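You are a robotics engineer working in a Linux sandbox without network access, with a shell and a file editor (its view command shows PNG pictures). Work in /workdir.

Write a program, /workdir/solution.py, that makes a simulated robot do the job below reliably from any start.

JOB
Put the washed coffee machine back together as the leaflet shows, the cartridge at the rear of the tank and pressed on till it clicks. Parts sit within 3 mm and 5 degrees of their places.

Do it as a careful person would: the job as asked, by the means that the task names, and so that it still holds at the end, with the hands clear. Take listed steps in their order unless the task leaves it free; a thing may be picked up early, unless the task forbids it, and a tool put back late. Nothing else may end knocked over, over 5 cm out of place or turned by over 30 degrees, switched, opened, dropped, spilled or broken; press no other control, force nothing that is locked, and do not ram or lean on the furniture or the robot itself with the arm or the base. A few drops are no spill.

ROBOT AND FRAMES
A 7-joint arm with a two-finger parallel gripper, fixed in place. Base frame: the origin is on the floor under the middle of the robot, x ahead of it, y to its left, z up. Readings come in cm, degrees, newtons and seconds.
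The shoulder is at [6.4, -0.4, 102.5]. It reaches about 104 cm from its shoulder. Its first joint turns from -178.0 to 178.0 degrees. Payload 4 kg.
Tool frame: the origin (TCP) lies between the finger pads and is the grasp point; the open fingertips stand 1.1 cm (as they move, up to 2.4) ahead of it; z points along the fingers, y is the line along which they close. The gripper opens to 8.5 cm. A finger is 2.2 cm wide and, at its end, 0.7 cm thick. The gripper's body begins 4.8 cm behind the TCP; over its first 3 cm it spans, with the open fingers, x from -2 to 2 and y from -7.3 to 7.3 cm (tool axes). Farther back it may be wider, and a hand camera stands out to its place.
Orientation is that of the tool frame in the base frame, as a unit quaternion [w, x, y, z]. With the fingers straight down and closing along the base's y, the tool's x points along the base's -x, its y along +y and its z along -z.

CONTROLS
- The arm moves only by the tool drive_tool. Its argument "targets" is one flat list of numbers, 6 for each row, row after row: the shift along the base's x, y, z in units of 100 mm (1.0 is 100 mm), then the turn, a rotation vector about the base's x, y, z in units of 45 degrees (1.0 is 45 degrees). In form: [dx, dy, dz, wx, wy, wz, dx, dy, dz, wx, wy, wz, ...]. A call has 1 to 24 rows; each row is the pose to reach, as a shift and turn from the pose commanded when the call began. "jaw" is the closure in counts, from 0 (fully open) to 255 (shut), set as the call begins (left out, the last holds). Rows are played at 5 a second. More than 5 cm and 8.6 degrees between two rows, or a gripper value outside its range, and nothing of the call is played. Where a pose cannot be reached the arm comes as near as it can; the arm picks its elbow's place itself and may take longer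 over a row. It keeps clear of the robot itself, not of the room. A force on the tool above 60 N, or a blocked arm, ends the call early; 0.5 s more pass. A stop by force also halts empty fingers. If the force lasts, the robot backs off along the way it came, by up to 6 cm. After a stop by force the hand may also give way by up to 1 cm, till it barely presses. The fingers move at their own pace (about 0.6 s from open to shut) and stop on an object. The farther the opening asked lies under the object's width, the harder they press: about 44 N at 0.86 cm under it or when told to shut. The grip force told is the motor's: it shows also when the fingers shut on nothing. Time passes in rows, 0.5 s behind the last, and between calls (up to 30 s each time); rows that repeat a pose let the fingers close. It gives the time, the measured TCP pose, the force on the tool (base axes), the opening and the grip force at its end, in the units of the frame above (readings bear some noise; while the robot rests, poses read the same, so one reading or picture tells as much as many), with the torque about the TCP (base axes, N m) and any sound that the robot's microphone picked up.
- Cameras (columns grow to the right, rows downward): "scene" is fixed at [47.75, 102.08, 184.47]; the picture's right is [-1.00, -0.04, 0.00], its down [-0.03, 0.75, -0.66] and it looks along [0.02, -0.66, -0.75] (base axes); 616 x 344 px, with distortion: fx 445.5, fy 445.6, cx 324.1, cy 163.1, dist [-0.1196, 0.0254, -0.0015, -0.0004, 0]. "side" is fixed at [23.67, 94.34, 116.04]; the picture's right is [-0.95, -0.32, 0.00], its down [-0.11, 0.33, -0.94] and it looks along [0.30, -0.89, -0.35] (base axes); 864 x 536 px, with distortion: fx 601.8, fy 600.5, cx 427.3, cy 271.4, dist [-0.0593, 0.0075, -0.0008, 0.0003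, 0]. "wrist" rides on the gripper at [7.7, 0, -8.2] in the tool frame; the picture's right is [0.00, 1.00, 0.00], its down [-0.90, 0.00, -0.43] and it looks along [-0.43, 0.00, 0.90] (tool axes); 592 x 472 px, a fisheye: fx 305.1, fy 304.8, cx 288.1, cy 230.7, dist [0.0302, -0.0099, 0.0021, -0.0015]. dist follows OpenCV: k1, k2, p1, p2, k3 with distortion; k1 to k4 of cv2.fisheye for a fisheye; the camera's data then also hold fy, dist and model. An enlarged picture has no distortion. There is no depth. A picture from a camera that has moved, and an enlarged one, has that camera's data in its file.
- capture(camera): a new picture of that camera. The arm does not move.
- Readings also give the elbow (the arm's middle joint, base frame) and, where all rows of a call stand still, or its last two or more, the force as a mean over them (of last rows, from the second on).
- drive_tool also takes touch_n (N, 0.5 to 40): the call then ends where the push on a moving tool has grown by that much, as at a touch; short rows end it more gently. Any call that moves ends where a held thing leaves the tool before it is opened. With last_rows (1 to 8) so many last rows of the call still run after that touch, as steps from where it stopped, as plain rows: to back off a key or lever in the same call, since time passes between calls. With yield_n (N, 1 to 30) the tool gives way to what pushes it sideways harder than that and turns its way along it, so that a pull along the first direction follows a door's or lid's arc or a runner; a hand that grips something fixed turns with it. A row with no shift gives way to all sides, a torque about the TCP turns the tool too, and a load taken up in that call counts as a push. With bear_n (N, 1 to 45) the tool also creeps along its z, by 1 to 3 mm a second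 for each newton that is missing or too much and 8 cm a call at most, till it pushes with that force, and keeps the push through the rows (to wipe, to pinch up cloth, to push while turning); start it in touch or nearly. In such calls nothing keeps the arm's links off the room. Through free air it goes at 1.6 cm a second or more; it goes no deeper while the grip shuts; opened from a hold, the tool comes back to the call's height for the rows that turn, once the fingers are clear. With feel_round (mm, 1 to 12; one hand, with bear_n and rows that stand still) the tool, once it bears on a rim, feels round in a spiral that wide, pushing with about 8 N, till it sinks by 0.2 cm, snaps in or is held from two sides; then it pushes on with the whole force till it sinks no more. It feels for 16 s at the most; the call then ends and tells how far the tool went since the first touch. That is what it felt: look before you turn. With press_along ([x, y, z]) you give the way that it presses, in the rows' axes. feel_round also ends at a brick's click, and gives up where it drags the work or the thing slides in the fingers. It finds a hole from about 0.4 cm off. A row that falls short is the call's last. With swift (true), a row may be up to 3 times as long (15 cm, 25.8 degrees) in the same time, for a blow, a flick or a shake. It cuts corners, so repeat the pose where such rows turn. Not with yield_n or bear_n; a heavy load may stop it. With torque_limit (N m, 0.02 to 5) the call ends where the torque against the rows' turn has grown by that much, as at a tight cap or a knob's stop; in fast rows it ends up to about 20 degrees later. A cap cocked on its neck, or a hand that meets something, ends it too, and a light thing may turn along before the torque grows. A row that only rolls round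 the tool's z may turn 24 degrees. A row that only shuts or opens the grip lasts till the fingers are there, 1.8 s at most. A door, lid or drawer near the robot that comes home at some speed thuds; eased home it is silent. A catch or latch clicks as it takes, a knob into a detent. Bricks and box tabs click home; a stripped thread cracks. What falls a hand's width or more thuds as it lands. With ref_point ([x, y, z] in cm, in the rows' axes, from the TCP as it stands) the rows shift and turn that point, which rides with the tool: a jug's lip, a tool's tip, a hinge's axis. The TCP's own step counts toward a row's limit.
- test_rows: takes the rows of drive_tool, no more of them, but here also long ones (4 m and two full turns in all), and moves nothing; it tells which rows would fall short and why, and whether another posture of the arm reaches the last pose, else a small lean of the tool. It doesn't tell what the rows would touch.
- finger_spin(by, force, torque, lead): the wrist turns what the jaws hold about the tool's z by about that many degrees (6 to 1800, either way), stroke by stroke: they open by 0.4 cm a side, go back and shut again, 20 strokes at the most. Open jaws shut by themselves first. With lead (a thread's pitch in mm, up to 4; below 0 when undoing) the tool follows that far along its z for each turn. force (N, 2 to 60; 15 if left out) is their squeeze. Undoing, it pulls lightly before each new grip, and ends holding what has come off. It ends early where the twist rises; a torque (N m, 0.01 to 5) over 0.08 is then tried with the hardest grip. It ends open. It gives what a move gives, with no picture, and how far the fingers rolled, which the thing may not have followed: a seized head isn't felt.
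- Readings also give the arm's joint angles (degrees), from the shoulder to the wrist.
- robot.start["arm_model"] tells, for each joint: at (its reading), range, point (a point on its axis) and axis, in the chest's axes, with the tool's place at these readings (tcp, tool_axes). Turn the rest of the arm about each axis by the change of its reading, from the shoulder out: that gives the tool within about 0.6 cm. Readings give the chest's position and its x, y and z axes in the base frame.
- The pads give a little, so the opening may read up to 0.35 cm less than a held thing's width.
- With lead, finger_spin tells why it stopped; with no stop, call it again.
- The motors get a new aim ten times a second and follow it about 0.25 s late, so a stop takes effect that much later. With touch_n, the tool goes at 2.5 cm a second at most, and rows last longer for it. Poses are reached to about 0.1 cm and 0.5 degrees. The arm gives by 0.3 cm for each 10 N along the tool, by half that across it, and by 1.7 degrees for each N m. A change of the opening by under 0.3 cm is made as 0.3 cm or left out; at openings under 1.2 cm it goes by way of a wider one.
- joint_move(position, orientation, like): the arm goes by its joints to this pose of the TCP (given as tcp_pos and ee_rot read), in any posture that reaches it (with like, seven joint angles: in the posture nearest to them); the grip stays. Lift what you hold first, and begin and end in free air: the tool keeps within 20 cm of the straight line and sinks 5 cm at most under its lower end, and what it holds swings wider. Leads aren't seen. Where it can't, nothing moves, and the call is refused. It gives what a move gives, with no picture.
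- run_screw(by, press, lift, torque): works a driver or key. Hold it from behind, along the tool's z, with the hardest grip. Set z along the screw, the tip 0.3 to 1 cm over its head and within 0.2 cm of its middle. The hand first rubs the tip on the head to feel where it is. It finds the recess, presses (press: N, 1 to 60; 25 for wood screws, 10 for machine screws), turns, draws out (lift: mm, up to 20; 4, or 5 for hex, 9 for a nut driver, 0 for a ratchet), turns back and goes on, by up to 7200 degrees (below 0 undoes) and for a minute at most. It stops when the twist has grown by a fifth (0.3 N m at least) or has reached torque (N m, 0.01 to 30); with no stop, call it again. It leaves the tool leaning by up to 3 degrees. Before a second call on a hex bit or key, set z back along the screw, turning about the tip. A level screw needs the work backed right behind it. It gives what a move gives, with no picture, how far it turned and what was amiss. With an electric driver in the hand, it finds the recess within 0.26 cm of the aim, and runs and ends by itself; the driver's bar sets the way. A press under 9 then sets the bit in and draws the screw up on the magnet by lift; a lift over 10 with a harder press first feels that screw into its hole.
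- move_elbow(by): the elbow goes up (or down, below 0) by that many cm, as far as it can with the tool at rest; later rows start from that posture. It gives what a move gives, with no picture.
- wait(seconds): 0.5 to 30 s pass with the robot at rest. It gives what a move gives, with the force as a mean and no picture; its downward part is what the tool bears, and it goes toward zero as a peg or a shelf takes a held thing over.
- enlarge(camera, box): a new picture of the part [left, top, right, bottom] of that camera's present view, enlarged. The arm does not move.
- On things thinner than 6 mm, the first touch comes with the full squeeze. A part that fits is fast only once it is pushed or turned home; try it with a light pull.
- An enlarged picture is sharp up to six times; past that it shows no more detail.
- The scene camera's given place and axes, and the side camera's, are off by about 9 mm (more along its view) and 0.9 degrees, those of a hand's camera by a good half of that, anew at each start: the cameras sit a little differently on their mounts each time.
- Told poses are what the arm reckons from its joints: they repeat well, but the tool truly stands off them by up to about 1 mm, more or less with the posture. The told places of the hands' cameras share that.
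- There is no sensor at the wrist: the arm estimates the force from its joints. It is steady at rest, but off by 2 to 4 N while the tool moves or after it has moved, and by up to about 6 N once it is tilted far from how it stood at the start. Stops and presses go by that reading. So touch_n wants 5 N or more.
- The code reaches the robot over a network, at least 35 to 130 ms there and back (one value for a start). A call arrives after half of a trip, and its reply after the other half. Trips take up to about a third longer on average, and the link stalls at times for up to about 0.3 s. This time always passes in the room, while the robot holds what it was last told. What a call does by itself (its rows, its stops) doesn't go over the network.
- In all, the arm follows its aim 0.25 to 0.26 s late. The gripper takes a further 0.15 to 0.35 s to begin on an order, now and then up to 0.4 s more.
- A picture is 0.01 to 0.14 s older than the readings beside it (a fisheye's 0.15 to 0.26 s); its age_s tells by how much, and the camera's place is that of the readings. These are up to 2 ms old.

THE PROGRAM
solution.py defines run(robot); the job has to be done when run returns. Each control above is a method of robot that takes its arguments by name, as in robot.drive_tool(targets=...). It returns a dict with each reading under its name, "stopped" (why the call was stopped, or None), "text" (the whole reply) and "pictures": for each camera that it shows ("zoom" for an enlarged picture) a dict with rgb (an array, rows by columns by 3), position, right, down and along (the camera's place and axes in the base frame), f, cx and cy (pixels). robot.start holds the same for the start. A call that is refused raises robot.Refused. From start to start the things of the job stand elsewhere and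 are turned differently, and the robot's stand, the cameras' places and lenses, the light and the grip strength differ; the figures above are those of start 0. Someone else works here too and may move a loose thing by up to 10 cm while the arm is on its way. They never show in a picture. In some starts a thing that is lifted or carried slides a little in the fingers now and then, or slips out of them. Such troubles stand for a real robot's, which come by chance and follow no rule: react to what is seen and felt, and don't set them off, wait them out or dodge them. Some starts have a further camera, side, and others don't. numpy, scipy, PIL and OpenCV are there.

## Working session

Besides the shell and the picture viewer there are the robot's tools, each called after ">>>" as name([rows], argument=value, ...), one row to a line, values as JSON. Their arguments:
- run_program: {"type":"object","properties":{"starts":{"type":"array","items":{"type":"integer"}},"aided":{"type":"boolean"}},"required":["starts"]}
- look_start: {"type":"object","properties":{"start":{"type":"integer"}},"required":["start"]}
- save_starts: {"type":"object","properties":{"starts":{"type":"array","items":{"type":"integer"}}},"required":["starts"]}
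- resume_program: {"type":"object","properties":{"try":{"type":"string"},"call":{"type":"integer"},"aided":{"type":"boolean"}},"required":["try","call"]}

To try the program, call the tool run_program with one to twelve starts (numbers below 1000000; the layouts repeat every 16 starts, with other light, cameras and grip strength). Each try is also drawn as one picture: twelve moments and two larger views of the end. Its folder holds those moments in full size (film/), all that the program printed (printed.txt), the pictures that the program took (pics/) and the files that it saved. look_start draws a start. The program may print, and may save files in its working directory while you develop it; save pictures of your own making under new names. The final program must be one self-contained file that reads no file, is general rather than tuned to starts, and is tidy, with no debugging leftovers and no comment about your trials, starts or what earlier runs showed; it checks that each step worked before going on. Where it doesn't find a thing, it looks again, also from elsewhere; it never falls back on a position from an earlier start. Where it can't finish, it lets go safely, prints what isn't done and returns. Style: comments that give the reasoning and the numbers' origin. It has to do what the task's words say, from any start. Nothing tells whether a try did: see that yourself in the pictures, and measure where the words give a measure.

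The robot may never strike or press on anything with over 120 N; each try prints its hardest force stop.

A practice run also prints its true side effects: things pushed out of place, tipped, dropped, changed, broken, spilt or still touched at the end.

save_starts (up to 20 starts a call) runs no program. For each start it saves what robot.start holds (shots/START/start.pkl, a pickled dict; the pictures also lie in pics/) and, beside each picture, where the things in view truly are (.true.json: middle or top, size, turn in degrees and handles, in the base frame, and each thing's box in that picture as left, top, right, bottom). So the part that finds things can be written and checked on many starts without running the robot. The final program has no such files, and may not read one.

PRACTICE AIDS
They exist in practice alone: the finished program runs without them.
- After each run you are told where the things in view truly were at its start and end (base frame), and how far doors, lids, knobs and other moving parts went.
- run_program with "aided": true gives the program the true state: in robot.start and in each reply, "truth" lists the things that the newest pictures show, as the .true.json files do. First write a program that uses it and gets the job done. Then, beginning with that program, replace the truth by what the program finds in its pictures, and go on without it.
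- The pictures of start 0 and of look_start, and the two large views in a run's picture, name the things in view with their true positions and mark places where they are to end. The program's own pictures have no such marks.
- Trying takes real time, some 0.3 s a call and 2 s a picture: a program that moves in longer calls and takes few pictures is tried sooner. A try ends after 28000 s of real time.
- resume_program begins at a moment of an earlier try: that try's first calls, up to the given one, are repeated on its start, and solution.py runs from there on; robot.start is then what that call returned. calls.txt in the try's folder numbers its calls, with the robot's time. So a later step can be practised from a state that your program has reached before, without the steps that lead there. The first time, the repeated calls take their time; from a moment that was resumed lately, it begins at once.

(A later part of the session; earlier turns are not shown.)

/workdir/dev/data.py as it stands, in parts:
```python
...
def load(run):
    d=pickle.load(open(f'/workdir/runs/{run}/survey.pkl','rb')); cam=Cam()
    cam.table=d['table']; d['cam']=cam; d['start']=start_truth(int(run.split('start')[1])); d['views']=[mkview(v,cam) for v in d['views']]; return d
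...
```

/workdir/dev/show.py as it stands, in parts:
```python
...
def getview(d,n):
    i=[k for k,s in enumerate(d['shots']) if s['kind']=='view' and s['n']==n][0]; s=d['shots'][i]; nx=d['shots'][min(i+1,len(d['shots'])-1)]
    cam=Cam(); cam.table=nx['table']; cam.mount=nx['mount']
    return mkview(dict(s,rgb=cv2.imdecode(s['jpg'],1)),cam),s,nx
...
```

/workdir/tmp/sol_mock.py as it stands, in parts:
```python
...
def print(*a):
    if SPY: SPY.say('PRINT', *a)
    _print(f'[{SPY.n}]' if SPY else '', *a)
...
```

```bash
cd /workdir; cat src/c_vision.py
```

```text
from b_parts import *


# ----------------------------------------------------------------------------------------
# Pictures.
# ----------------------------------------------------------------------------------------
def camera_pose(picture):
    return frame(picture['position'], picture['right'], picture['down'], picture['along'])


def lens_pixels(picture, points):
    """Where points, given in the camera's frame, fall in a picture that has lens distortion."""
    matrix = np.array([[picture['f'], 0, picture['cx']], [0, picture['fy'], picture['cy']], [0, 0, 1]])
    project = cv2.fisheye.projectPoints if picture['model'] == 'fisheye' else cv2.projectPoints
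    points = np.ascontiguousarray(points, float).reshape(-1, 1, 3)
    return project(points, np.zeros(3), np.zeros(3), matrix, np.array(picture['dist'], float))[0][:, 0]


def sample(image, uv):
    """The image's values at the pixel positions in an array of rows by columns by 2."""
    uv = uv.astype(np.float32)
    return cv2.remap(image, uv[..., 0], uv[..., 1], cv2.INTER_LINEAR, borderMode=cv2.BORDER_REPLICATE)


def tones(rgb):
    """Log brightness, redness and blueness. A change of light or exposure only shifts these."""
    r, g, b = np.moveaxis(np.log(cv2.GaussianBlur(rgb.astype(np.float32), (0, 0), 1.0) + 8), -1, 0)
    return np.stack([(r + g + b) / 3, r - g, b - g], -1)


# How much the bare table varies in those three within a picture.
TABLE_SPREAD = np.array([0.22, 0.025, 0.035], np.float32)


def table_likeness(tone, table):
    return np.exp(-0.5 * np.sum(((tone - table) / TABLE_SPREAD) ** 2, -1))


def table_tone(tone):
    """The commonest of the light ones among these tones: the floor and most parts are darker."""
    tone = tone[::len(tone) // 600 + 1]
    tone = tone[tone[:, 0] > np.percentile(tone[:, 0], 85) - 0.5]
    like = table_likeness(tone[:, None], tone)
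    weights = like[like.sum(1).argmax()]
    return weights @ tone / weights.sum()


def find_table(pictures):
    """The table's frame: the rectangle of its size that covers most of what has its colour.
    That is the commonest light colour round the spot that the scene camera is aimed at."""
    span = np.arange(-170, 171.0)
    x, y = np.meshgrid(span, span)
    ground = np.stack([x, y, np.full_like(x, TABLE_HEIGHT)], -1)
    _, _, sight, eye = camera_pose(pictures['scene'])[:3].T
    aimed_at = np.linalg.norm(ground - eye - sight * (TABLE_HEIGHT - eye[2]) / sight[2], axis=-1) < 35
    evidence = np.zeros(x.shape, np.float32)
    for picture in (pictures['scene'], pictures['wrist']):
        local = apply(inv(camera_pose(picture)), ground)
        uv = lens_pixels(picture, local).reshape(*x.shape, 2)
        seen = (local[..., 2] > 0.6 * np.linalg.norm(local, axis=-1)) & np.all(
            (uv > 0) & (uv < picture['rgb'].shape[1::-1]), -1)
        if seen[aimed_at].mean() > 0.25:
            tone = sample(tones(picture['rgb']), uv)
            # Things hide parts of the table, so another colour tells less than its own does.
            evidence += seen * (table_likeness(tone, table_tone(tone[seen & aimed_at])) - 0.15)
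    best = (-np.inf, None)
    for yaw in range(0, 180, 2):
        turned = cv2.getRotationMatrix2D((170, 170), yaw, 1)
        cover = cv2.blur(cv2.warpAffine(evidence, turned, x.shape), tuple(2 * TABLE_HALF.astype(int) + 1))
        _, score, _, spot = cv2.minMaxLoc(cover)
        if score > best[0]:
            middle = cv2.invertAffineTransform(turned) @ [*spot, 1] - 170
            best = (score, shift(*middle, TABLE_HEIGHT) @ turn(Z, yaw))
    table = best[1]
    return table if table[:2, 1] @ table[:2, 3] > 0 else table @ turn(Z, 180)


class Camera:
    """The wrist camera. `mount` is how it truly sits against its told pose; see `fit`."""

    def __init__(self, robot, tool, table):
        self.robot, self.lens, self.table = robot, robot.start['pictures']['wrist'], table
        self.on_tool = inv(tool) @ camera_pose(self.lens)
        self.mount = np.eye(4)

    def view(self, tool, opening, middle, radius):
        """An enlarged picture of the ball round `middle`, as far as the camera sees it."""
        local = apply(inv(tool @ self.on_tool), middle)
        size = np.array(self.lens['rgb'].shape[1::-1])
        half = np.clip(self.lens['f'] * np.arctan2(radius, np.linalg.norm(local)), 45, size[1] / 2 - 1)
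        centre = np.clip(lens_pixels(self.lens, local)[0], half, size - half)
        box = [int(v) for v in (*(centre - half), *(centre + half))]
        picture = self.robot.enlarge(camera='wrist', box=box)['pictures']['zoom']
        return View(picture, self, tool, opening)


class View:
    """A picture without distortion, with the pose and opening that the hand had."""

    def __init__(self, picture, camera, tool, opening):
        self.rgb, self.camera, self.tool, self.maps = picture['rgb'], camera, tool, {}
        # The camera's told place is off against the TCP's by a millimetre or two that doesn't turn
        # with the hand, so it is reckoned from the TCP.
        self.told, self.f = camera_pose(picture), picture['f']
        self.told[:3, 3] = apply(tool, camera.on_tool[:3, 3])
        self.centre = np.array([picture['cx'], picture['cy']])
        self.size = np.array(self.rgb.shape[1::-1])
        self.fingers = finger_model(round(opening, 1))
        # Bodies whose edges a search is to pass over.
        self.known = []

    @property
    def pose(self):
        return self.told @ self.camera.mount

    def light(self):
        """Log brightness makes edges in shade and in light alike; the offset holds the grain down."""
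        return np.log(self.rgb.astype(np.float32) / 255 + 0.12)

    def tone(self):
        """The picture's tones less those of the table in it."""
        tone = tones(self.rgb)
        uv = np.stack(np.meshgrid(*[np.arange(4, size, 8) for size in self.size]), -1).reshape(-1, 2)
        table = self.camera.table
        spots = apply(inv(table), self.point_at(uv, table[2, 3]))
        uv = uv[np.all(np.abs(spots[:, :2]) < TABLE_HALF, 1)] if np.mean(np.abs(spots[:, :2]) < TABLE_HALF) > 0.6 else uv
        return tone - table_tone(tone[uv[:, 1], uv[:, 0]]).astype(np.float32)

    def point_at(self, uv, height):
        """Where the rays through these pixels reach that height."""
        pose = self.pose
        rays = (uv - self.centre) / self.f @ pose[:3, :2].T + pose[:3, 2]
        return pose[:3, 3] + rays * (height - pose[2, 3]) / np.minimum(rays[..., 2:], -1e-3)

    def nears(self, body, more=0.0):
        """Whether the ball round a body, made larger by `more`, reaches into the picture."""
        middle = apply(body[1], body[0].middle)
        scale = self.scale(middle)
        off = np.abs(self.pixels(middle) - self.size / 2) - self.size / 2
        return scale < self.f / 3 and off.max() < (body[0].reach + more) * scale

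    def pixels(self, points):
        local = apply(inv(self.pose), points)
        return local[..., :2] / np.maximum(local[..., 2:], 1e-3) * self.f + self.centre

    def scale(self, point):
        """Pixels to a centimetre at that point."""
        return self.f / max(apply(inv(self.pose), point)[2], 1e-3)

    def shows(self, points, bodies=()):
        """Which points are in the picture, and behind neither a finger nor a body (model, pose)."""
        uv = self.pixels(points)
        seen = np.all((uv > 3) & (uv < self.size - 4), 1)
        for model, pose in [(self.fingers, self.tool), *bodies]:
            back = inv(pose)
            seen[seen] = ~model.hides(apply(back, self.pose[:3, 3]), apply(back, points[seen]))
        return seen

    def edges(self, body, others):
        """The body's visible edges, a point every 5 pixels: points and directions in its own frame."""
        model, pose = body
        middle = apply(pose, model.middle)
        contour = model.contour(apply(inv(pose), self.pose[:3, 3]), max(5 / self.scale(middle), model.reach / 60))
        seen = self.shows(apply(pose, contour['points']), [other for other in others if other is not body])
        return {key: value[seen] for key, value in contour.items()}

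    def steps_across(self, uv, normals, reach):
        """The six strongest steps in colour along each normal: where (pixels), and how clear (0 to 1)."""
        offsets = np.arange(-reach, reach + 1.0)
        lines = uv[:, None] + offsets[:, None] * normals[:, None]
        beside = normals[:, None, ::-1] * [-1, 1]
        profile = sum(sample(self.light, lines + k * beside) for k in range(-2, 3)) / 5
        slope = np.linalg.norm(gaussian_filter1d(profile, 0.9, axis=1, order=1), axis=2)
        a, b, c = slope[:, :-2], slope[:, 1:-1], slope[:, 2:]
        peaks = np.where((b > a) & (b >= c), b, 0)
        places = offsets[1:-1] + np.clip(0.5 * (a - c) / np.minimum(a - 2 * b + c, -1e-9), -0.5, 0.5)
        best = np.argsort(-peaks, 1)[:, :6]
        return np.take_along_axis(places, best, 1), np.take_along_axis(peaks, best, 1)


# ----------------------------------------------------------------------------------------
# Fitting a model's edges to pictures.
# ----------------------------------------------------------------------------------------
# The slope of log brightness, per pixel, at which an edge counts half: twice that of the grain.
FAINT_EDGE = 0.03
# A thing that is there has 0.6 to 0.9 of its edges borne out, a wrong guess mostly under 0.45.
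GOOD, SURE, SEEN = 0.68, 0.58, 0.45


class Guess:
    """Bodies (model, pose) that move as one, and how far they may be off: `give` holds cm and
    degrees along and about the axes of the frame `about`, and `likely` such steps to other likely poses.
    `fit` corrects the poses, and sets `support` to the share of their edges that the pictures bear out."""

    def __init__(self, bodies, give, about, likely=()):
        self.bodies, self.give, self.about, self.likely = list(bodies), np.array(give, float), about, list(likely)
        self.motion, self.support, self.count = np.eye(4), 0.0, 0

    @property
    def pose(self):
        return self.bodies[0][1]

    def move(self, motion):
        self.bodies = [(model, motion @ pose) for model, pose in self.bodies]
        self.about, self.motion = motion @ self.about, motion @ self.motion


def fit(views, guesses, others, spread=0.5, calibrate=False):
    """Moves the guesses till their edges lie on those in the pictures; `others` may hide them.
    `spread` is how far from its model edge a picture edge is looked for at first (cm). With
    `calibrate`, which takes views from several sides, the camera's mount and the height that
    all the guesses stand at are corrected too."""
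    camera = views[0].camera
    # The mount is said to be off by about 0.5 cm and 0.5 degrees.
    give = np.concatenate([guess.give for guess in guesses] + [calibrate * np.r_[[0.6] * 6, 2.0]])
    weights, total = 1 / np.maximum(give, 1e-4) ** 2, np.zeros(len(give))
    for step, width in enumerate(np.geomspace(spread, 0.04, 4 + int(4 * spread ** 0.5 * (1 + calibrate)))):
        if step % 2 == 0:
            bodies = [body for guess in guesses for body in guess.bodies] + others
            edges = [(view, g, b, view.edges(body, bodies)) for view in views
                     for g, guess in enumerate(guesses) for b, body in enumerate(guess.bodies) if view.nears(body)]
        rows = []
        for view, g, b, edge in edges:
            if len(edge['points']) > 3:
                own, common, *found = edge_rows(view, guesses[g].bodies[b][1], edge, guesses[g].about, width)
                slopes = np.zeros((len(own), len(give)))
                slopes[:, 6 * g:6 * g + 6], slopes[:, -7:] = own, common
                rows.append((slopes, *found, np.full(len(own), g)))
        if not rows:
            return
        slopes, offsets, strength, widths, owner = (np.concatenate(column) for column in zip(*rows))
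        clear = strength ** 2 / (strength ** 2 + FAINT_EDGE ** 2)
        change = np.zeros(len(give))
        for _ in range(4):
            # Each point weighs the steps near it, strong ones more, against having no edge at all.
            nearness = np.exp(-0.5 * ((offsets - (slopes @ change)[:, None]) / widths[:, None]) ** 2)
            belief = clear * (1 + np.minimum(strength / 0.1, 2)) * nearness
            belief /= belief.sum(1, keepdims=True) + 0.15
            # Neighbouring points share their errors, so ten of them count as one.
            weighted = slopes.T / widths ** 2 / 10
            change = np.linalg.solve(weighted * belief.sum(1) @ slopes + np.diag(weights),
                                     weighted @ np.sum(belief * offsets, 1) - weights * total)
        total += change
        borne_out = np.max(clear * nearness ** 0.5, 1)
        for g, guess in enumerate(guesses):
            guess.move(shift(0, 0, change[-1]) @ guess.about @ twist(change[6 * g:6 * g + 6]) @ inv(guess.about))
            guess.count = np.sum(owner == g)
            # A few points prove little: ten without an edge are counted in.
            guess.support = borne_out[owner == g].sum() / (guess.count + 10)
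        if calibrate:
            camera.mount = camera.mount @ twist(change[-7:-1])


def refine(views, guess, others, spread):
    """The best of several fits of a guess. The first keeps to the nearest edges, as a wide search
    may slide onto a neighbouring line; the others have to do clearly better. While the fit is
    poor, more are begun at the likely poses, and to either side along each way that the guess may give."""
    steps = guess.likely + [sign * 1.5 * guess.give * axis for axis in np.eye(6)[guess.give > 0.1] for sign in (-1, 1)]
    best = None
    for count, (step, width) in enumerate([(np.zeros(6), 0.12), (np.zeros(6), spread)] + [(s, 0.25) for s in steps]):
        if count > 1 and best.support > GOOD:
            break
        trial = copy.copy(guess)
        trial.move(guess.about @ twist(step) @ inv(guess.about))
        fit(views, [trial], others, width)
        if best is None or trial.support > best.support + 0.03:
            best = trial
    return best


def edge_rows(view, pose, edge, about, width):
    """For each edge point: how it moves across its edge with its body's pose, and with the mount
    and the height; the steps found across it (cm), their strengths, and the width they count in."""
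    points = apply(pose, edge['points'])
    uv = view.pixels(points)
    tangent = unit(view.pixels(points + 0.01 * edge['tangent'] @ pose[:3, :3].T) - uv)
    normals = tangent[:, ::-1] * [-1, 1]
    local = apply(inv(view.pose), points)
    scale = view.f / local[:, 2]
    offsets, strength = view.steps_across(uv, normals, min(int(3 * width * scale.mean()) + 4, 120))
    across = np.column_stack([normals, -np.sum(normals * local[:, :2], 1) / local[:, 2]])
    turned = across @ (inv(about) @ view.pose)[:3, :3].T
    own = np.hstack([turned, np.radians(np.cross(apply(inv(about), points), turned))])
    common = np.column_stack([-across, -np.radians(np.cross(local, across)), across @ view.pose[2, :3]])
    return own, common, offsets / scale[:, None], strength, np.maximum(width, 1 / scale)


# ----------------------------------------------------------------------------------------
# Searching pictures for a part.
# ----------------------------------------------------------------------------------------
# The parts' colours as ranges of the three tones less the table's, from pictures in varied light.
COLOURS = {
    'dark': [(-9, -0.6), (-0.09, 0.02), (-0.02, 0.2)],
    'brown': [(-9, -0.5), (0.08, 0.55), (-0.4, 0.02)],
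    'gold': [(-9, 9), (0.05, 0.7), (-9, -0.45)],
    'red': [(-1.5, 9), (0.22, 9), (-0.15, 0.15)],
    'blue': [(-1.5, 9), (-9, -0.16), (0.2, 9)],
    'teal': [(-1.1, -0.3), (-0.25, -0.06), (0.03, 0.2)],
    'glass': [(-0.7, -0.1), (-0.14, -0.03), (0.0, 0.08)],
    'steel': [(-0.9, 9), (-0.06, 0.005), (0.025, 0.13)],
    'white': [(-0.7, 9), (-0.035, 0.005), (0.025, 0.08)],
    'paper': [(-1.5, 9), (-0.06, 0.03), (0.025, 0.13)],
}
DIRECTIONS = 8
# A search covers tiles of this many cells to either side; a cell is a 22nd of the part's reach.
TILE = 20


def colour_match(tone, colour):
    """1 inside the colour's ranges, falling to 0 a little outside them."""
    low, high = np.array(COLOURS[colour], np.float32).T
    outside = np.maximum(low - tone, tone - high) / np.array([0.25, 0.03, 0.02], np.float32)
    return np.clip(1 - outside.max(-1), 0, 1)


def colour_support(views, body, others):
    """The share of the body's visible surface that has its colour in the pictures. Glass has it only
    with the table behind it, and steel only where it mirrors what is above."""
    model, pose = body
    points, face = model.surface(300)
    points, normals, matches = apply(pose, points), model.normals[face] @ pose[:3, :3].T, [np.zeros(3)]
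    for view in filter(lambda view: view.nears(body), views):
        rays = points - view.pose[:3, 3]
        slant = np.sum(rays * normals, 1)
        seen = (slant < 0) & ((model.colours[face] != 'steel') | (rays[:, 2] > 2 * slant * normals[:, 2]))
        seen[seen] = view.shows(points[seen], [body, *others])
        clear = seen & (model.colours[face] == 'glass')
        seen[clear] = view.shows(view.point_at(view.pixels(points[clear]), view.camera.table[2, 3]), others)
        tone = sample(view.tone, view.pixels(points)[None])[0]
        matches += [colour_match(tone[seen & (model.colours[face] == colour)], colour)
                    for colour in set(model.colours)]
    return float(np.concatenate(matches).mean())


def edge_directions(run):
    """The numbers of the maps for edges that run along these steps in a picture."""
    return np.round(np.arctan2(run[..., 0], -run[..., 1]) / np.pi * DIRECTIONS).astype(int) % DIRECTIONS


def known_edges(view, size):
    """For each direction, where in the picture, shrunk to that size, the known bodies have an edge."""
    known = np.zeros((DIRECTIONS, *size[::-1]), bool)
    for body in filter(view.nears, view.known):
        edge = view.edges(body, view.known)
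        uv, ahead = (view.pixels(apply(body[1], edge['points'] + step * edge['tangent'])) for step in (0, 0.01))
        column, row = (uv * size / view.size).astype(int).T
        known[edge_directions(ahead - uv), row, column] = True
    return maximum_filter(known, (3, 5, 5), mode=('wrap', 'constant', 'constant'))


def feature_maps(view, level):
    """The picture, shrunk by 2 ** (level / 2), as maps of how well each spot suits an edge of
    each direction, each colour, and the lack of each colour (0 to 100)."""
    if level not in view.maps:
        size = tuple(np.round(view.size / 2 ** (level / 2)).astype(int))
        light = cv2.resize(view.light, size, interpolation=cv2.INTER_AREA)
        gx, gy = (cv2.Sobel(light, cv2.CV_32F, *order) / 8 for order in ((1, 0), (0, 1)))
        power = np.sum(gx ** 2 + gy ** 2, -1)
        maps = []
        for angle in np.arange(DIRECTIONS) * np.pi / DIRECTIONS:
            share = np.sum((gx * np.cos(angle) + gy * np.sin(angle)) ** 2, -1) / (power + 1e-9)
            edge = cv2.dilate(share ** 3 * power / (power + (1.5 * FAINT_EDGE) ** 2), np.ones((3, 3)))
            # Where there are edges all round, as in print, one more means little.
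            maps.append(edge - 0.5 * cv2.blur(edge, (15, 15)))
        maps = list(np.where(known_edges(view, size), np.minimum(maps, 0.15), maps))
        tone = cv2.resize(view.tone, size, interpolation=cv2.INTER_AREA)
        colours = [colour_match(tone, colour) for colour in COLOURS]
        maps = (100 * np.clip(maps + colours + [1 - colour for colour in colours], 0, 1)).astype(np.uint8)
        view.maps[level] = np.pad(maps, ((0, 0), (2 * TILE + 1,) * 2, (2 * TILE + 1,) * 2), constant_values=20)
    return view.maps[level]


@functools.lru_cache(maxsize=None)
def template(model, direction):
    """A model as seen from a direction: 64 edge points, their directions, and 48 points for
    colour with their maps' numbers, the last 16 of them just outside the outline."""
    eye = model.middle + 6 * model.reach * unit(direction)
    contour = model.contour(eye, model.reach / 25)
    points, face = model.surface(400)
    seen = model.facing(eye)[face] & ~model.hides(eye, points)
    beside = contour['points'] + contour['out'] * model.reach / 8
    free = ~model.hides(eye, beside + model.reach * unit(beside - eye) * 2)

    def evenly(among, count):
        return np.flatnonzero(among)[np.linspace(0, np.sum(among) - 1, count).astype(int)]

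    edge, inside, outside = evenly(np.ones(len(free)), 64), evenly(seen, 32), evenly(free, 16)
    maps = [DIRECTIONS + list(COLOURS).index(model.colours[f]) for f in np.r_[face[inside], contour['face'][outside]]]
    return (contour['points'][edge], contour['tangent'][edge], np.concatenate([points[inside], beside[outside]]),
            np.array(maps) + len(COLOURS) * (np.arange(48) >= 32))


def tile_scores(view, model, poses, cell, tile):
    """Slides the pictures of a model at these poses, which share their middle, by up to `tile` steps
    of about a cell each way. Returns the scores by pose, row and column, and the step in pixels."""
    middle = apply(poses[0], model.middle)
    level = max(0, round(2 * np.log2(cell * view.scale(middle))))
    maps, zoom = feature_maps(view, level), 2 ** (level / 2)
    sights = np.einsum('nji,j->ni', poses[:, :3, :3], unit(view.pose[:3, 3] - middle))
    points, tangents, spots, spot_maps = (np.array(column) for column in zip(
        *[template(model, tuple(sight)) for sight in np.round(3 * sights)]))

    def pixels(local):
        return view.pixels(local @ poses[:, :3, :3].transpose(0, 2, 1) + poses[:, None, :3, 3])

    edge_maps = edge_directions(pixels(points + 0.01 * tangents) - pixels(points))
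    windows = np.lib.stride_tricks.sliding_window_view(maps, (2 * tile + 1,) * 2, axis=(1, 2))
    corner = np.round((pixels(np.concatenate([points, spots], 1)) + 0.5) / zoom + 2 * TILE - tile + 0.5).astype(int)
    corner = np.clip(corner, 0, np.array(windows.shape[2:0:-1]) - 1)
    return windows[np.hstack([edge_maps, spot_maps]), corner[..., 1], corner[..., 0]].sum(1, dtype=np.uint16), zoom


def match_tile(view, model, poses, cell):
    """The best score and pose of a model that is slid over a level tile."""
    middle = apply(poses[0], model.middle)
    scores, zoom = tile_scores(view, model, poses, cell, TILE)
    best, row, column = np.unravel_index(scores.argmax(), scores.shape)
    found = view.point_at(view.pixels(middle) + zoom * (np.array([column, row]) - TILE), middle[2])
    return int(scores.max()), shift(found - middle) @ poses[best]


def search(views, part, rests, around, radius, table):
    """Rough poses of a part resting on the table within the radius, the best first."""
    model = part.model
    cell = max(model.reach / 22, 0.17)
    pitch = 1.8 * TILE * cell
    span = np.arange(-np.ceil(radius / pitch - 0.5), np.ceil(radius / pitch - 0.5) + 1) * pitch
    found = []
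    for rest in rests:
        # Turning an upright part by a turn that leaves it the same shows nothing new.
        turns = part.turns if abs(rest[2, 2]) > 0.99 else 1
        turned = np.array([turn(Z, yaw) @ rest for yaw in (np.arange(0, 360 / turns, 7.5) if turns else [0])])
        for x, y in itertools.product(span, span):
            spot = apply(inv(table), around)[:2] + (x, y)
            if np.hypot(x, y) < radius + pitch / 2 and np.all(np.abs(spot) < TABLE_HALF + pitch / 4):
                poses = shift(apply(table, (*spot, 0))) @ turned
                middle = apply(poses[0], model.middle)
                found += [match_tile(view, model, poses, cell) for view in views
                          if view.nears((model, poses[0]), pitch / 2 - model.reach)
                          and view.scale(middle) * cell > 0.7]
    return [pose for _, pose in sorted(found, key=lambda match: -match[0])]


@functools.lru_cache(maxsize=None)
def all_turns(part):
    """A part, with its middle on the origin, turned every way in steps of about 15 degrees."""
    slants = np.degrees(np.arccos(np.linspace(1, -1, 190)))
    return np.array([turn(Z, 137.5 * k) @ turn(Y, slant) @ turn(Z, spin) @ shift(-part.model.middle)
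                     for k, slant in enumerate(slants) for spin in (np.arange(0, 360 / part.turns, 15) if part.turns else [0])])


def search_anyhow(views, part, around, radius, others, height):
    """Rough poses of a part that lies on or in other things, within the radius; the best first.
    Neither its height nor its tilt is known, so space is searched cube by cube in all views together."""
    model, turned, found = part.model, all_turns(part), []
    cell, points = model.reach / 14, model.surface(40)[0]
    cube = cell * (np.indices((15, 15, 15)).reshape(3, -1).T - 7)
    count = int(np.ceil(radius / (15 * cell) - 0.5))

    def gaps(spots):
        return np.min([body.distance(apply(inv(place), spots)) for body, place in others], 0)

    for centre in around + 15 * cell * (np.indices((2 * count + 1,) * 3).reshape(3, -1).T - count):
        seeing = [view for view in views if view.nears((model, shift(centre - model.middle)), -model.reach / 2)]
        if len(seeing) < 2 or gaps(centre[None])[0] > 2 * model.reach:
            continue
        spots = centre + cube
        spots = spots[(spots[:, 2] > height + 0.3) & (np.abs(gaps(spots) - model.reach / 2) < model.reach / 2 + 1)]
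        for poses in np.array_split(shift(centre) @ turned, len(turned) // 190) if len(spots) else []:
            total = 0
            for view in seeing:
                scores, zoom = tile_scores(view, model, poses, cell, 12)
                column, row = np.clip(np.round((view.pixels(spots) - view.pixels(centre)) / zoom).astype(int) + 12, 0, 24).T
                total = total + scores[:, row, column] / np.float32(len(seeing))
            found += [(total[k].max(), shift(spots[total[k].argmax()] - centre) @ poses[k])
                      for k in np.argsort(-total.max(1))[:12]]
    for _, pose in sorted(found, key=lambda match: -match[0]):
        surface = apply(pose, points)
        if surface[:, 2].min() > height - 3 * cell and abs(gaps(surface).min()) < 3 * cell:
            yield pose
```

```bash
cd /workdir; cat dev/t_o1128.py; cat dev/t_click.py; cat dv; ls dev
```

```text
from t_lineup import *
d=pickle.load(open('/workdir/runs/030_start1128/shots.pkl','rb'))
part=PARTS['outlet arm']; model=part.model
def V(ns,at=None):
    vs=[getview(d,n) for n in ns]; job=job_of(d,getview(d,at or ns[-1])[1]); views=[v for v,_,_ in vs]
    for v in views: v.camera=job.camera
    return job,views
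for ns,at in (([4],38),([7],38),([4,7,10,13,16,19],38),([562,565,568,571,574,577],None),([590,593,596,599,602,605],None)):
    job,views=V(ns,at); mir=job.scene.remove('outlet arm'); others=job.others('outlet arm')
    true=shift(51.3,44.0,job.scene.height)@turn(Z,120)@part.rests[0]
    g=job.guess('outlet arm',true); fit(views,[g],others,0.3)
    print(ns,'sup %.2f n %d col %.2f'%(g.support,g.count,colour_support(views,g.bodies[0],others)),g.pose[:3,3])
    if len(ns)==1:
        v=views[0]; pts,face=model.surface(300); seen=model.facing(apply(inv(g.pose),v.pose[:3,3]))[face]&(model.normals[face][:,2]>0.9); uv=v.pixels(apply(g.pose,pts[seen]))[None]
        print('   tone',np.percentile(sample(v.tone,uv)[0],[20,50,80],axis=0).T.round(3).tolist(),np.percentile(sample(v.rgb,uv)[0],[20,50,80],axis=0).tolist())
    else:
        r=search(views,part,part.rests[:1],job.scene.table[:3,3],70,job.scene.table)
        print('   rank',[i for i,p in enumerate(r) if np.linalg.norm(apply(p,model.middle)-apply(true,model.middle))<1.5][:4],len(r))
        if at:
            g=job.guess('outlet arm',mir); fit(views,[g],others,0.3); print('   mirage sup %.2f n %d col %.2f'%(g.support,g.count,colour_support(views,g.bodies[0],others)),g.pose[:3,3],apply(inv(job.scene.table),g.pose[:3,3]))
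            sheet([draw(v,g.bodies,size=450) for v in views if v.nears(g.bodies[0])],3)
import glob,re
for f in sorted(glob.glob('/workdir/runs/02[3-9]_*/log.txt')+glob.glob('/workdir/runs/03*/log.txt')):
    L=open(f).read().split('\n')
    for i,l in enumerate(L):
        if '> press' in l:
            prev=[x for x in L[i-4:i] if '. drive' in x][-1]
            P=lambda x:[float(v) for v in re.search(r' \[([-0-9. ]*)\] F',x)[1].split()]
            p0=P(prev); out=[]
            for x in L[i+1:i+12]:
                if '< press' in x: break
                if '. drive' not in x: continue
                p=P(x); F=re.search(r'F \[([-0-9. ]*)\]',x)[1].split()[2]
                out.append(f"{p0[2]-p[2]:.2f}/{float(F):.0f}"+('*' if 'snap' in x else ''))
            print(f[14:17],f[23:27],' '.join(out),'drift %.2f'%((p[0]-p0[0])**2+(p[1]-p0[1])**2)**.5)
#!/bin/sh
cd /workdir && python3 build.py dev/truthpose.py dev/spy.py
carry.py
data.py
dims.py
dropnear.py
dropper.py
e1.py
ed.py
ends.py
errs.py
fit2.pkl
fit3.pkl
fit3.py
fitdims.py
grip_rect.py
inhand.py
leaf.py
leaflets.pkl
mem.sh
mock.py
ov.py
overlay0.py
resume.py
room.py
show.py
shuffle.py
spy.py
t_any.py
t_any2.py
t_arm.py
t_arm2.py
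t_blid.py
t_blk.py
t_blk2.py
t_cart.py
t_click.py
t_col.py
t_come.py
t_count.py
t_dbg.py
t_dist.py
t_drop.py
t_edges.py
t_ends.py
t_faint.py
t_falls.py
t_far.py
t_find.py
t_fit.py
t_fk.py
t_grain.py
t_held.py
t_held2.py
t_held3.py
t_hist.py
t_inland.py
t_leaf.py
t_leaf2.py
t_lean.py
t_lens.py
t_lens2.py
t_light.py
t_lineup.py
t_m.py
t_map.py
t_margin.py
t_mount.py
t_mount2.py
t_neigh.py
t_nogrip.py
t_o1128.py
t_p1115.py
t_pads.py
t_pads2.py
t_pads3.py
t_plan.py
t_press.py
t_route.py
t_sc15.py
t_scoopmap.py
t_scoopview.py
t_search.py
t_stack.py
t_sup.py
t_survey.py
t_table.py
t_tank.py
t_track.py
t_true.py
t_why.py
t_why2.py
truthpose.py
util.py
verd.py
x_pads.py
x_survey.py
```

```bash
cd /workdir/dev; cat t_lineup.py | head -40; cat util.py | head -40; cat > t_blown.py <<'E'
import glob,pickle,numpy as np,cv2
from t_lineup import *
for f in sorted(glob.glob('/workdir/runs/02[89]_*/shots.pkl')+glob.glob('/workdir/runs/030_*/shots.pkl')):
    d=pickle.load(open(f,'rb'))
    out=[]
    for n in (4,7):
        try: v=getview(d,n)[0]
        except Exception as e: continue
        out.append((v.rgb>=250).mean((0,1)).round(3).tolist()+[np.median(v.rgb,(0,1)).tolist()])
    print(f[14:27],out)
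E
PYTHONPATH=. python3 t_blown.py
```

```text
"""relative error (held part vs machine) at line-ups, with variants of the machine's z give"""
from t_route import *
import re
def job_of(d,s):
    r=R(); r.start=d['start']; job=Job(r); job.scene.poses={k:frame(p[:3,3],*p[:3,:3].T) for k,p in s['poses'].items()}; job.scene.bases=dict(s['bases']); job.scene.table[:]=s['table']; job.camera.mount=s['mount']
    job.held,job.grip,job.width,job.lost=s['held'],s['grip'],s['width'],dict(s['lost']); vars(job).update(s['extra'])
    job.arm.pose,job.arm.angles,job.arm.opening=s['tool'],s['angles'],s['opening']; return job
if __name__=='__main__':
  rows=[]
  for run in sorted(glob.glob('/workdir/runs/01[67]_*')+glob.glob('/workdir/runs/02*')):
    if not os.path.exists(run+'/shots.pkl'): continue
    d=pickle.load(open(run+'/shots.pkl','rb')); L=open(run+'/log.txt').read().split('\n')
    ns=[int(L[i+1].split('view')[1]) for i,l in enumerate(L) if '> line_up' in l and 'view' in L[i+1] and any('refit machine' in x for x in L[i:i+30])]
    for n in ns:
        v,s,nx=getview(d,n)
        if not s['held'] or 'coffee machine' not in s['fresh']: continue
        T={TRUTH_NAMES.get(k):t for k,t in s['things'].items() if k in s['fresh']}
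        if s['held'] not in T: continue
        job=job_of(d,s); v.camera=job.camera; name=s['held']
        if np.linalg.norm((job.in_hand()[0][1]-job.seat(name))[:2,3])>1.5: continue
        job.grip=nx['grip'] if nx['held']==name else s['grip']
        model,pose=job.in_hand()[0]; eh=apply(pose,model.middle)-T[name]['centre']
        M=shift(T['machine']['centre'])@turn(Z,T['machine']['yaw'])@shift(-PARTS['machine'].model.middle-[0,0.2,-0.125])
        out=[]
        for gz,gt in ((0,0),(0.02,0),(0.1,0),(0.1,0.3)):
            g=job.guess('machine',loose=0.5); g.give[2]=gz; g.give[3:5]=gt
            g=refine([v],g,job.others('machine'),0.35)
            em=apply(g.pose,PARTS[name].seat[:3,3]+model.middle)-apply(M,PARTS[name].seat[:3,3]+model.middle)
            out.append(eh-em)
        slant=angle_between(v.pose[:3,2],-Z)
        rows.append((slant,name,run.split('/')[-1],n,np.array(out)))
  pickle.dump(rows,open('/workdir/tmp/lineup.pkl','wb'))
  for lo,hi in ((0,25),(25,40),(40,55),(55,70),(70,120)):
    E=np.array([r[4] for r in rows if lo<=r[0]<hi])
    if len(E): print(lo,hi,len(E),'xy rms',np.sqrt((E[...,:2]**2).sum(-1).mean(0)),'p90',np.percentile(np.linalg.norm(E[...,:2],axis=-1),90,axis=0),'z',E[...,2].mean(0),E[...,2].std(0))
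import sys,json,glob; sys.path.insert(0,'/workdir/src')
from a_geometry import *
from PIL import Image
def loadpic(f):
    j=json.load(open(f.replace('.png','.json'))); j['rgb']=np.array(Image.open(f).convert('RGB')); j['file']=f; return j
def campose(j): return frame(j['position'],j['right'],j['down'],j['along'])
def truth(s):
    T={}
    for f in glob.glob(f'/workdir/shots/{s%16}/pics/*.true.json'):
        for t in json.load(open(f))['things']: T[t['name']]=t
    return TTraceback (most recent call last):
  File "/workdir/dev/t_blown.py", line 1, in <module>
    import glob,pickle,numpy as np,cv2
ModuleNotFoundError: No module named 'cv2'
```

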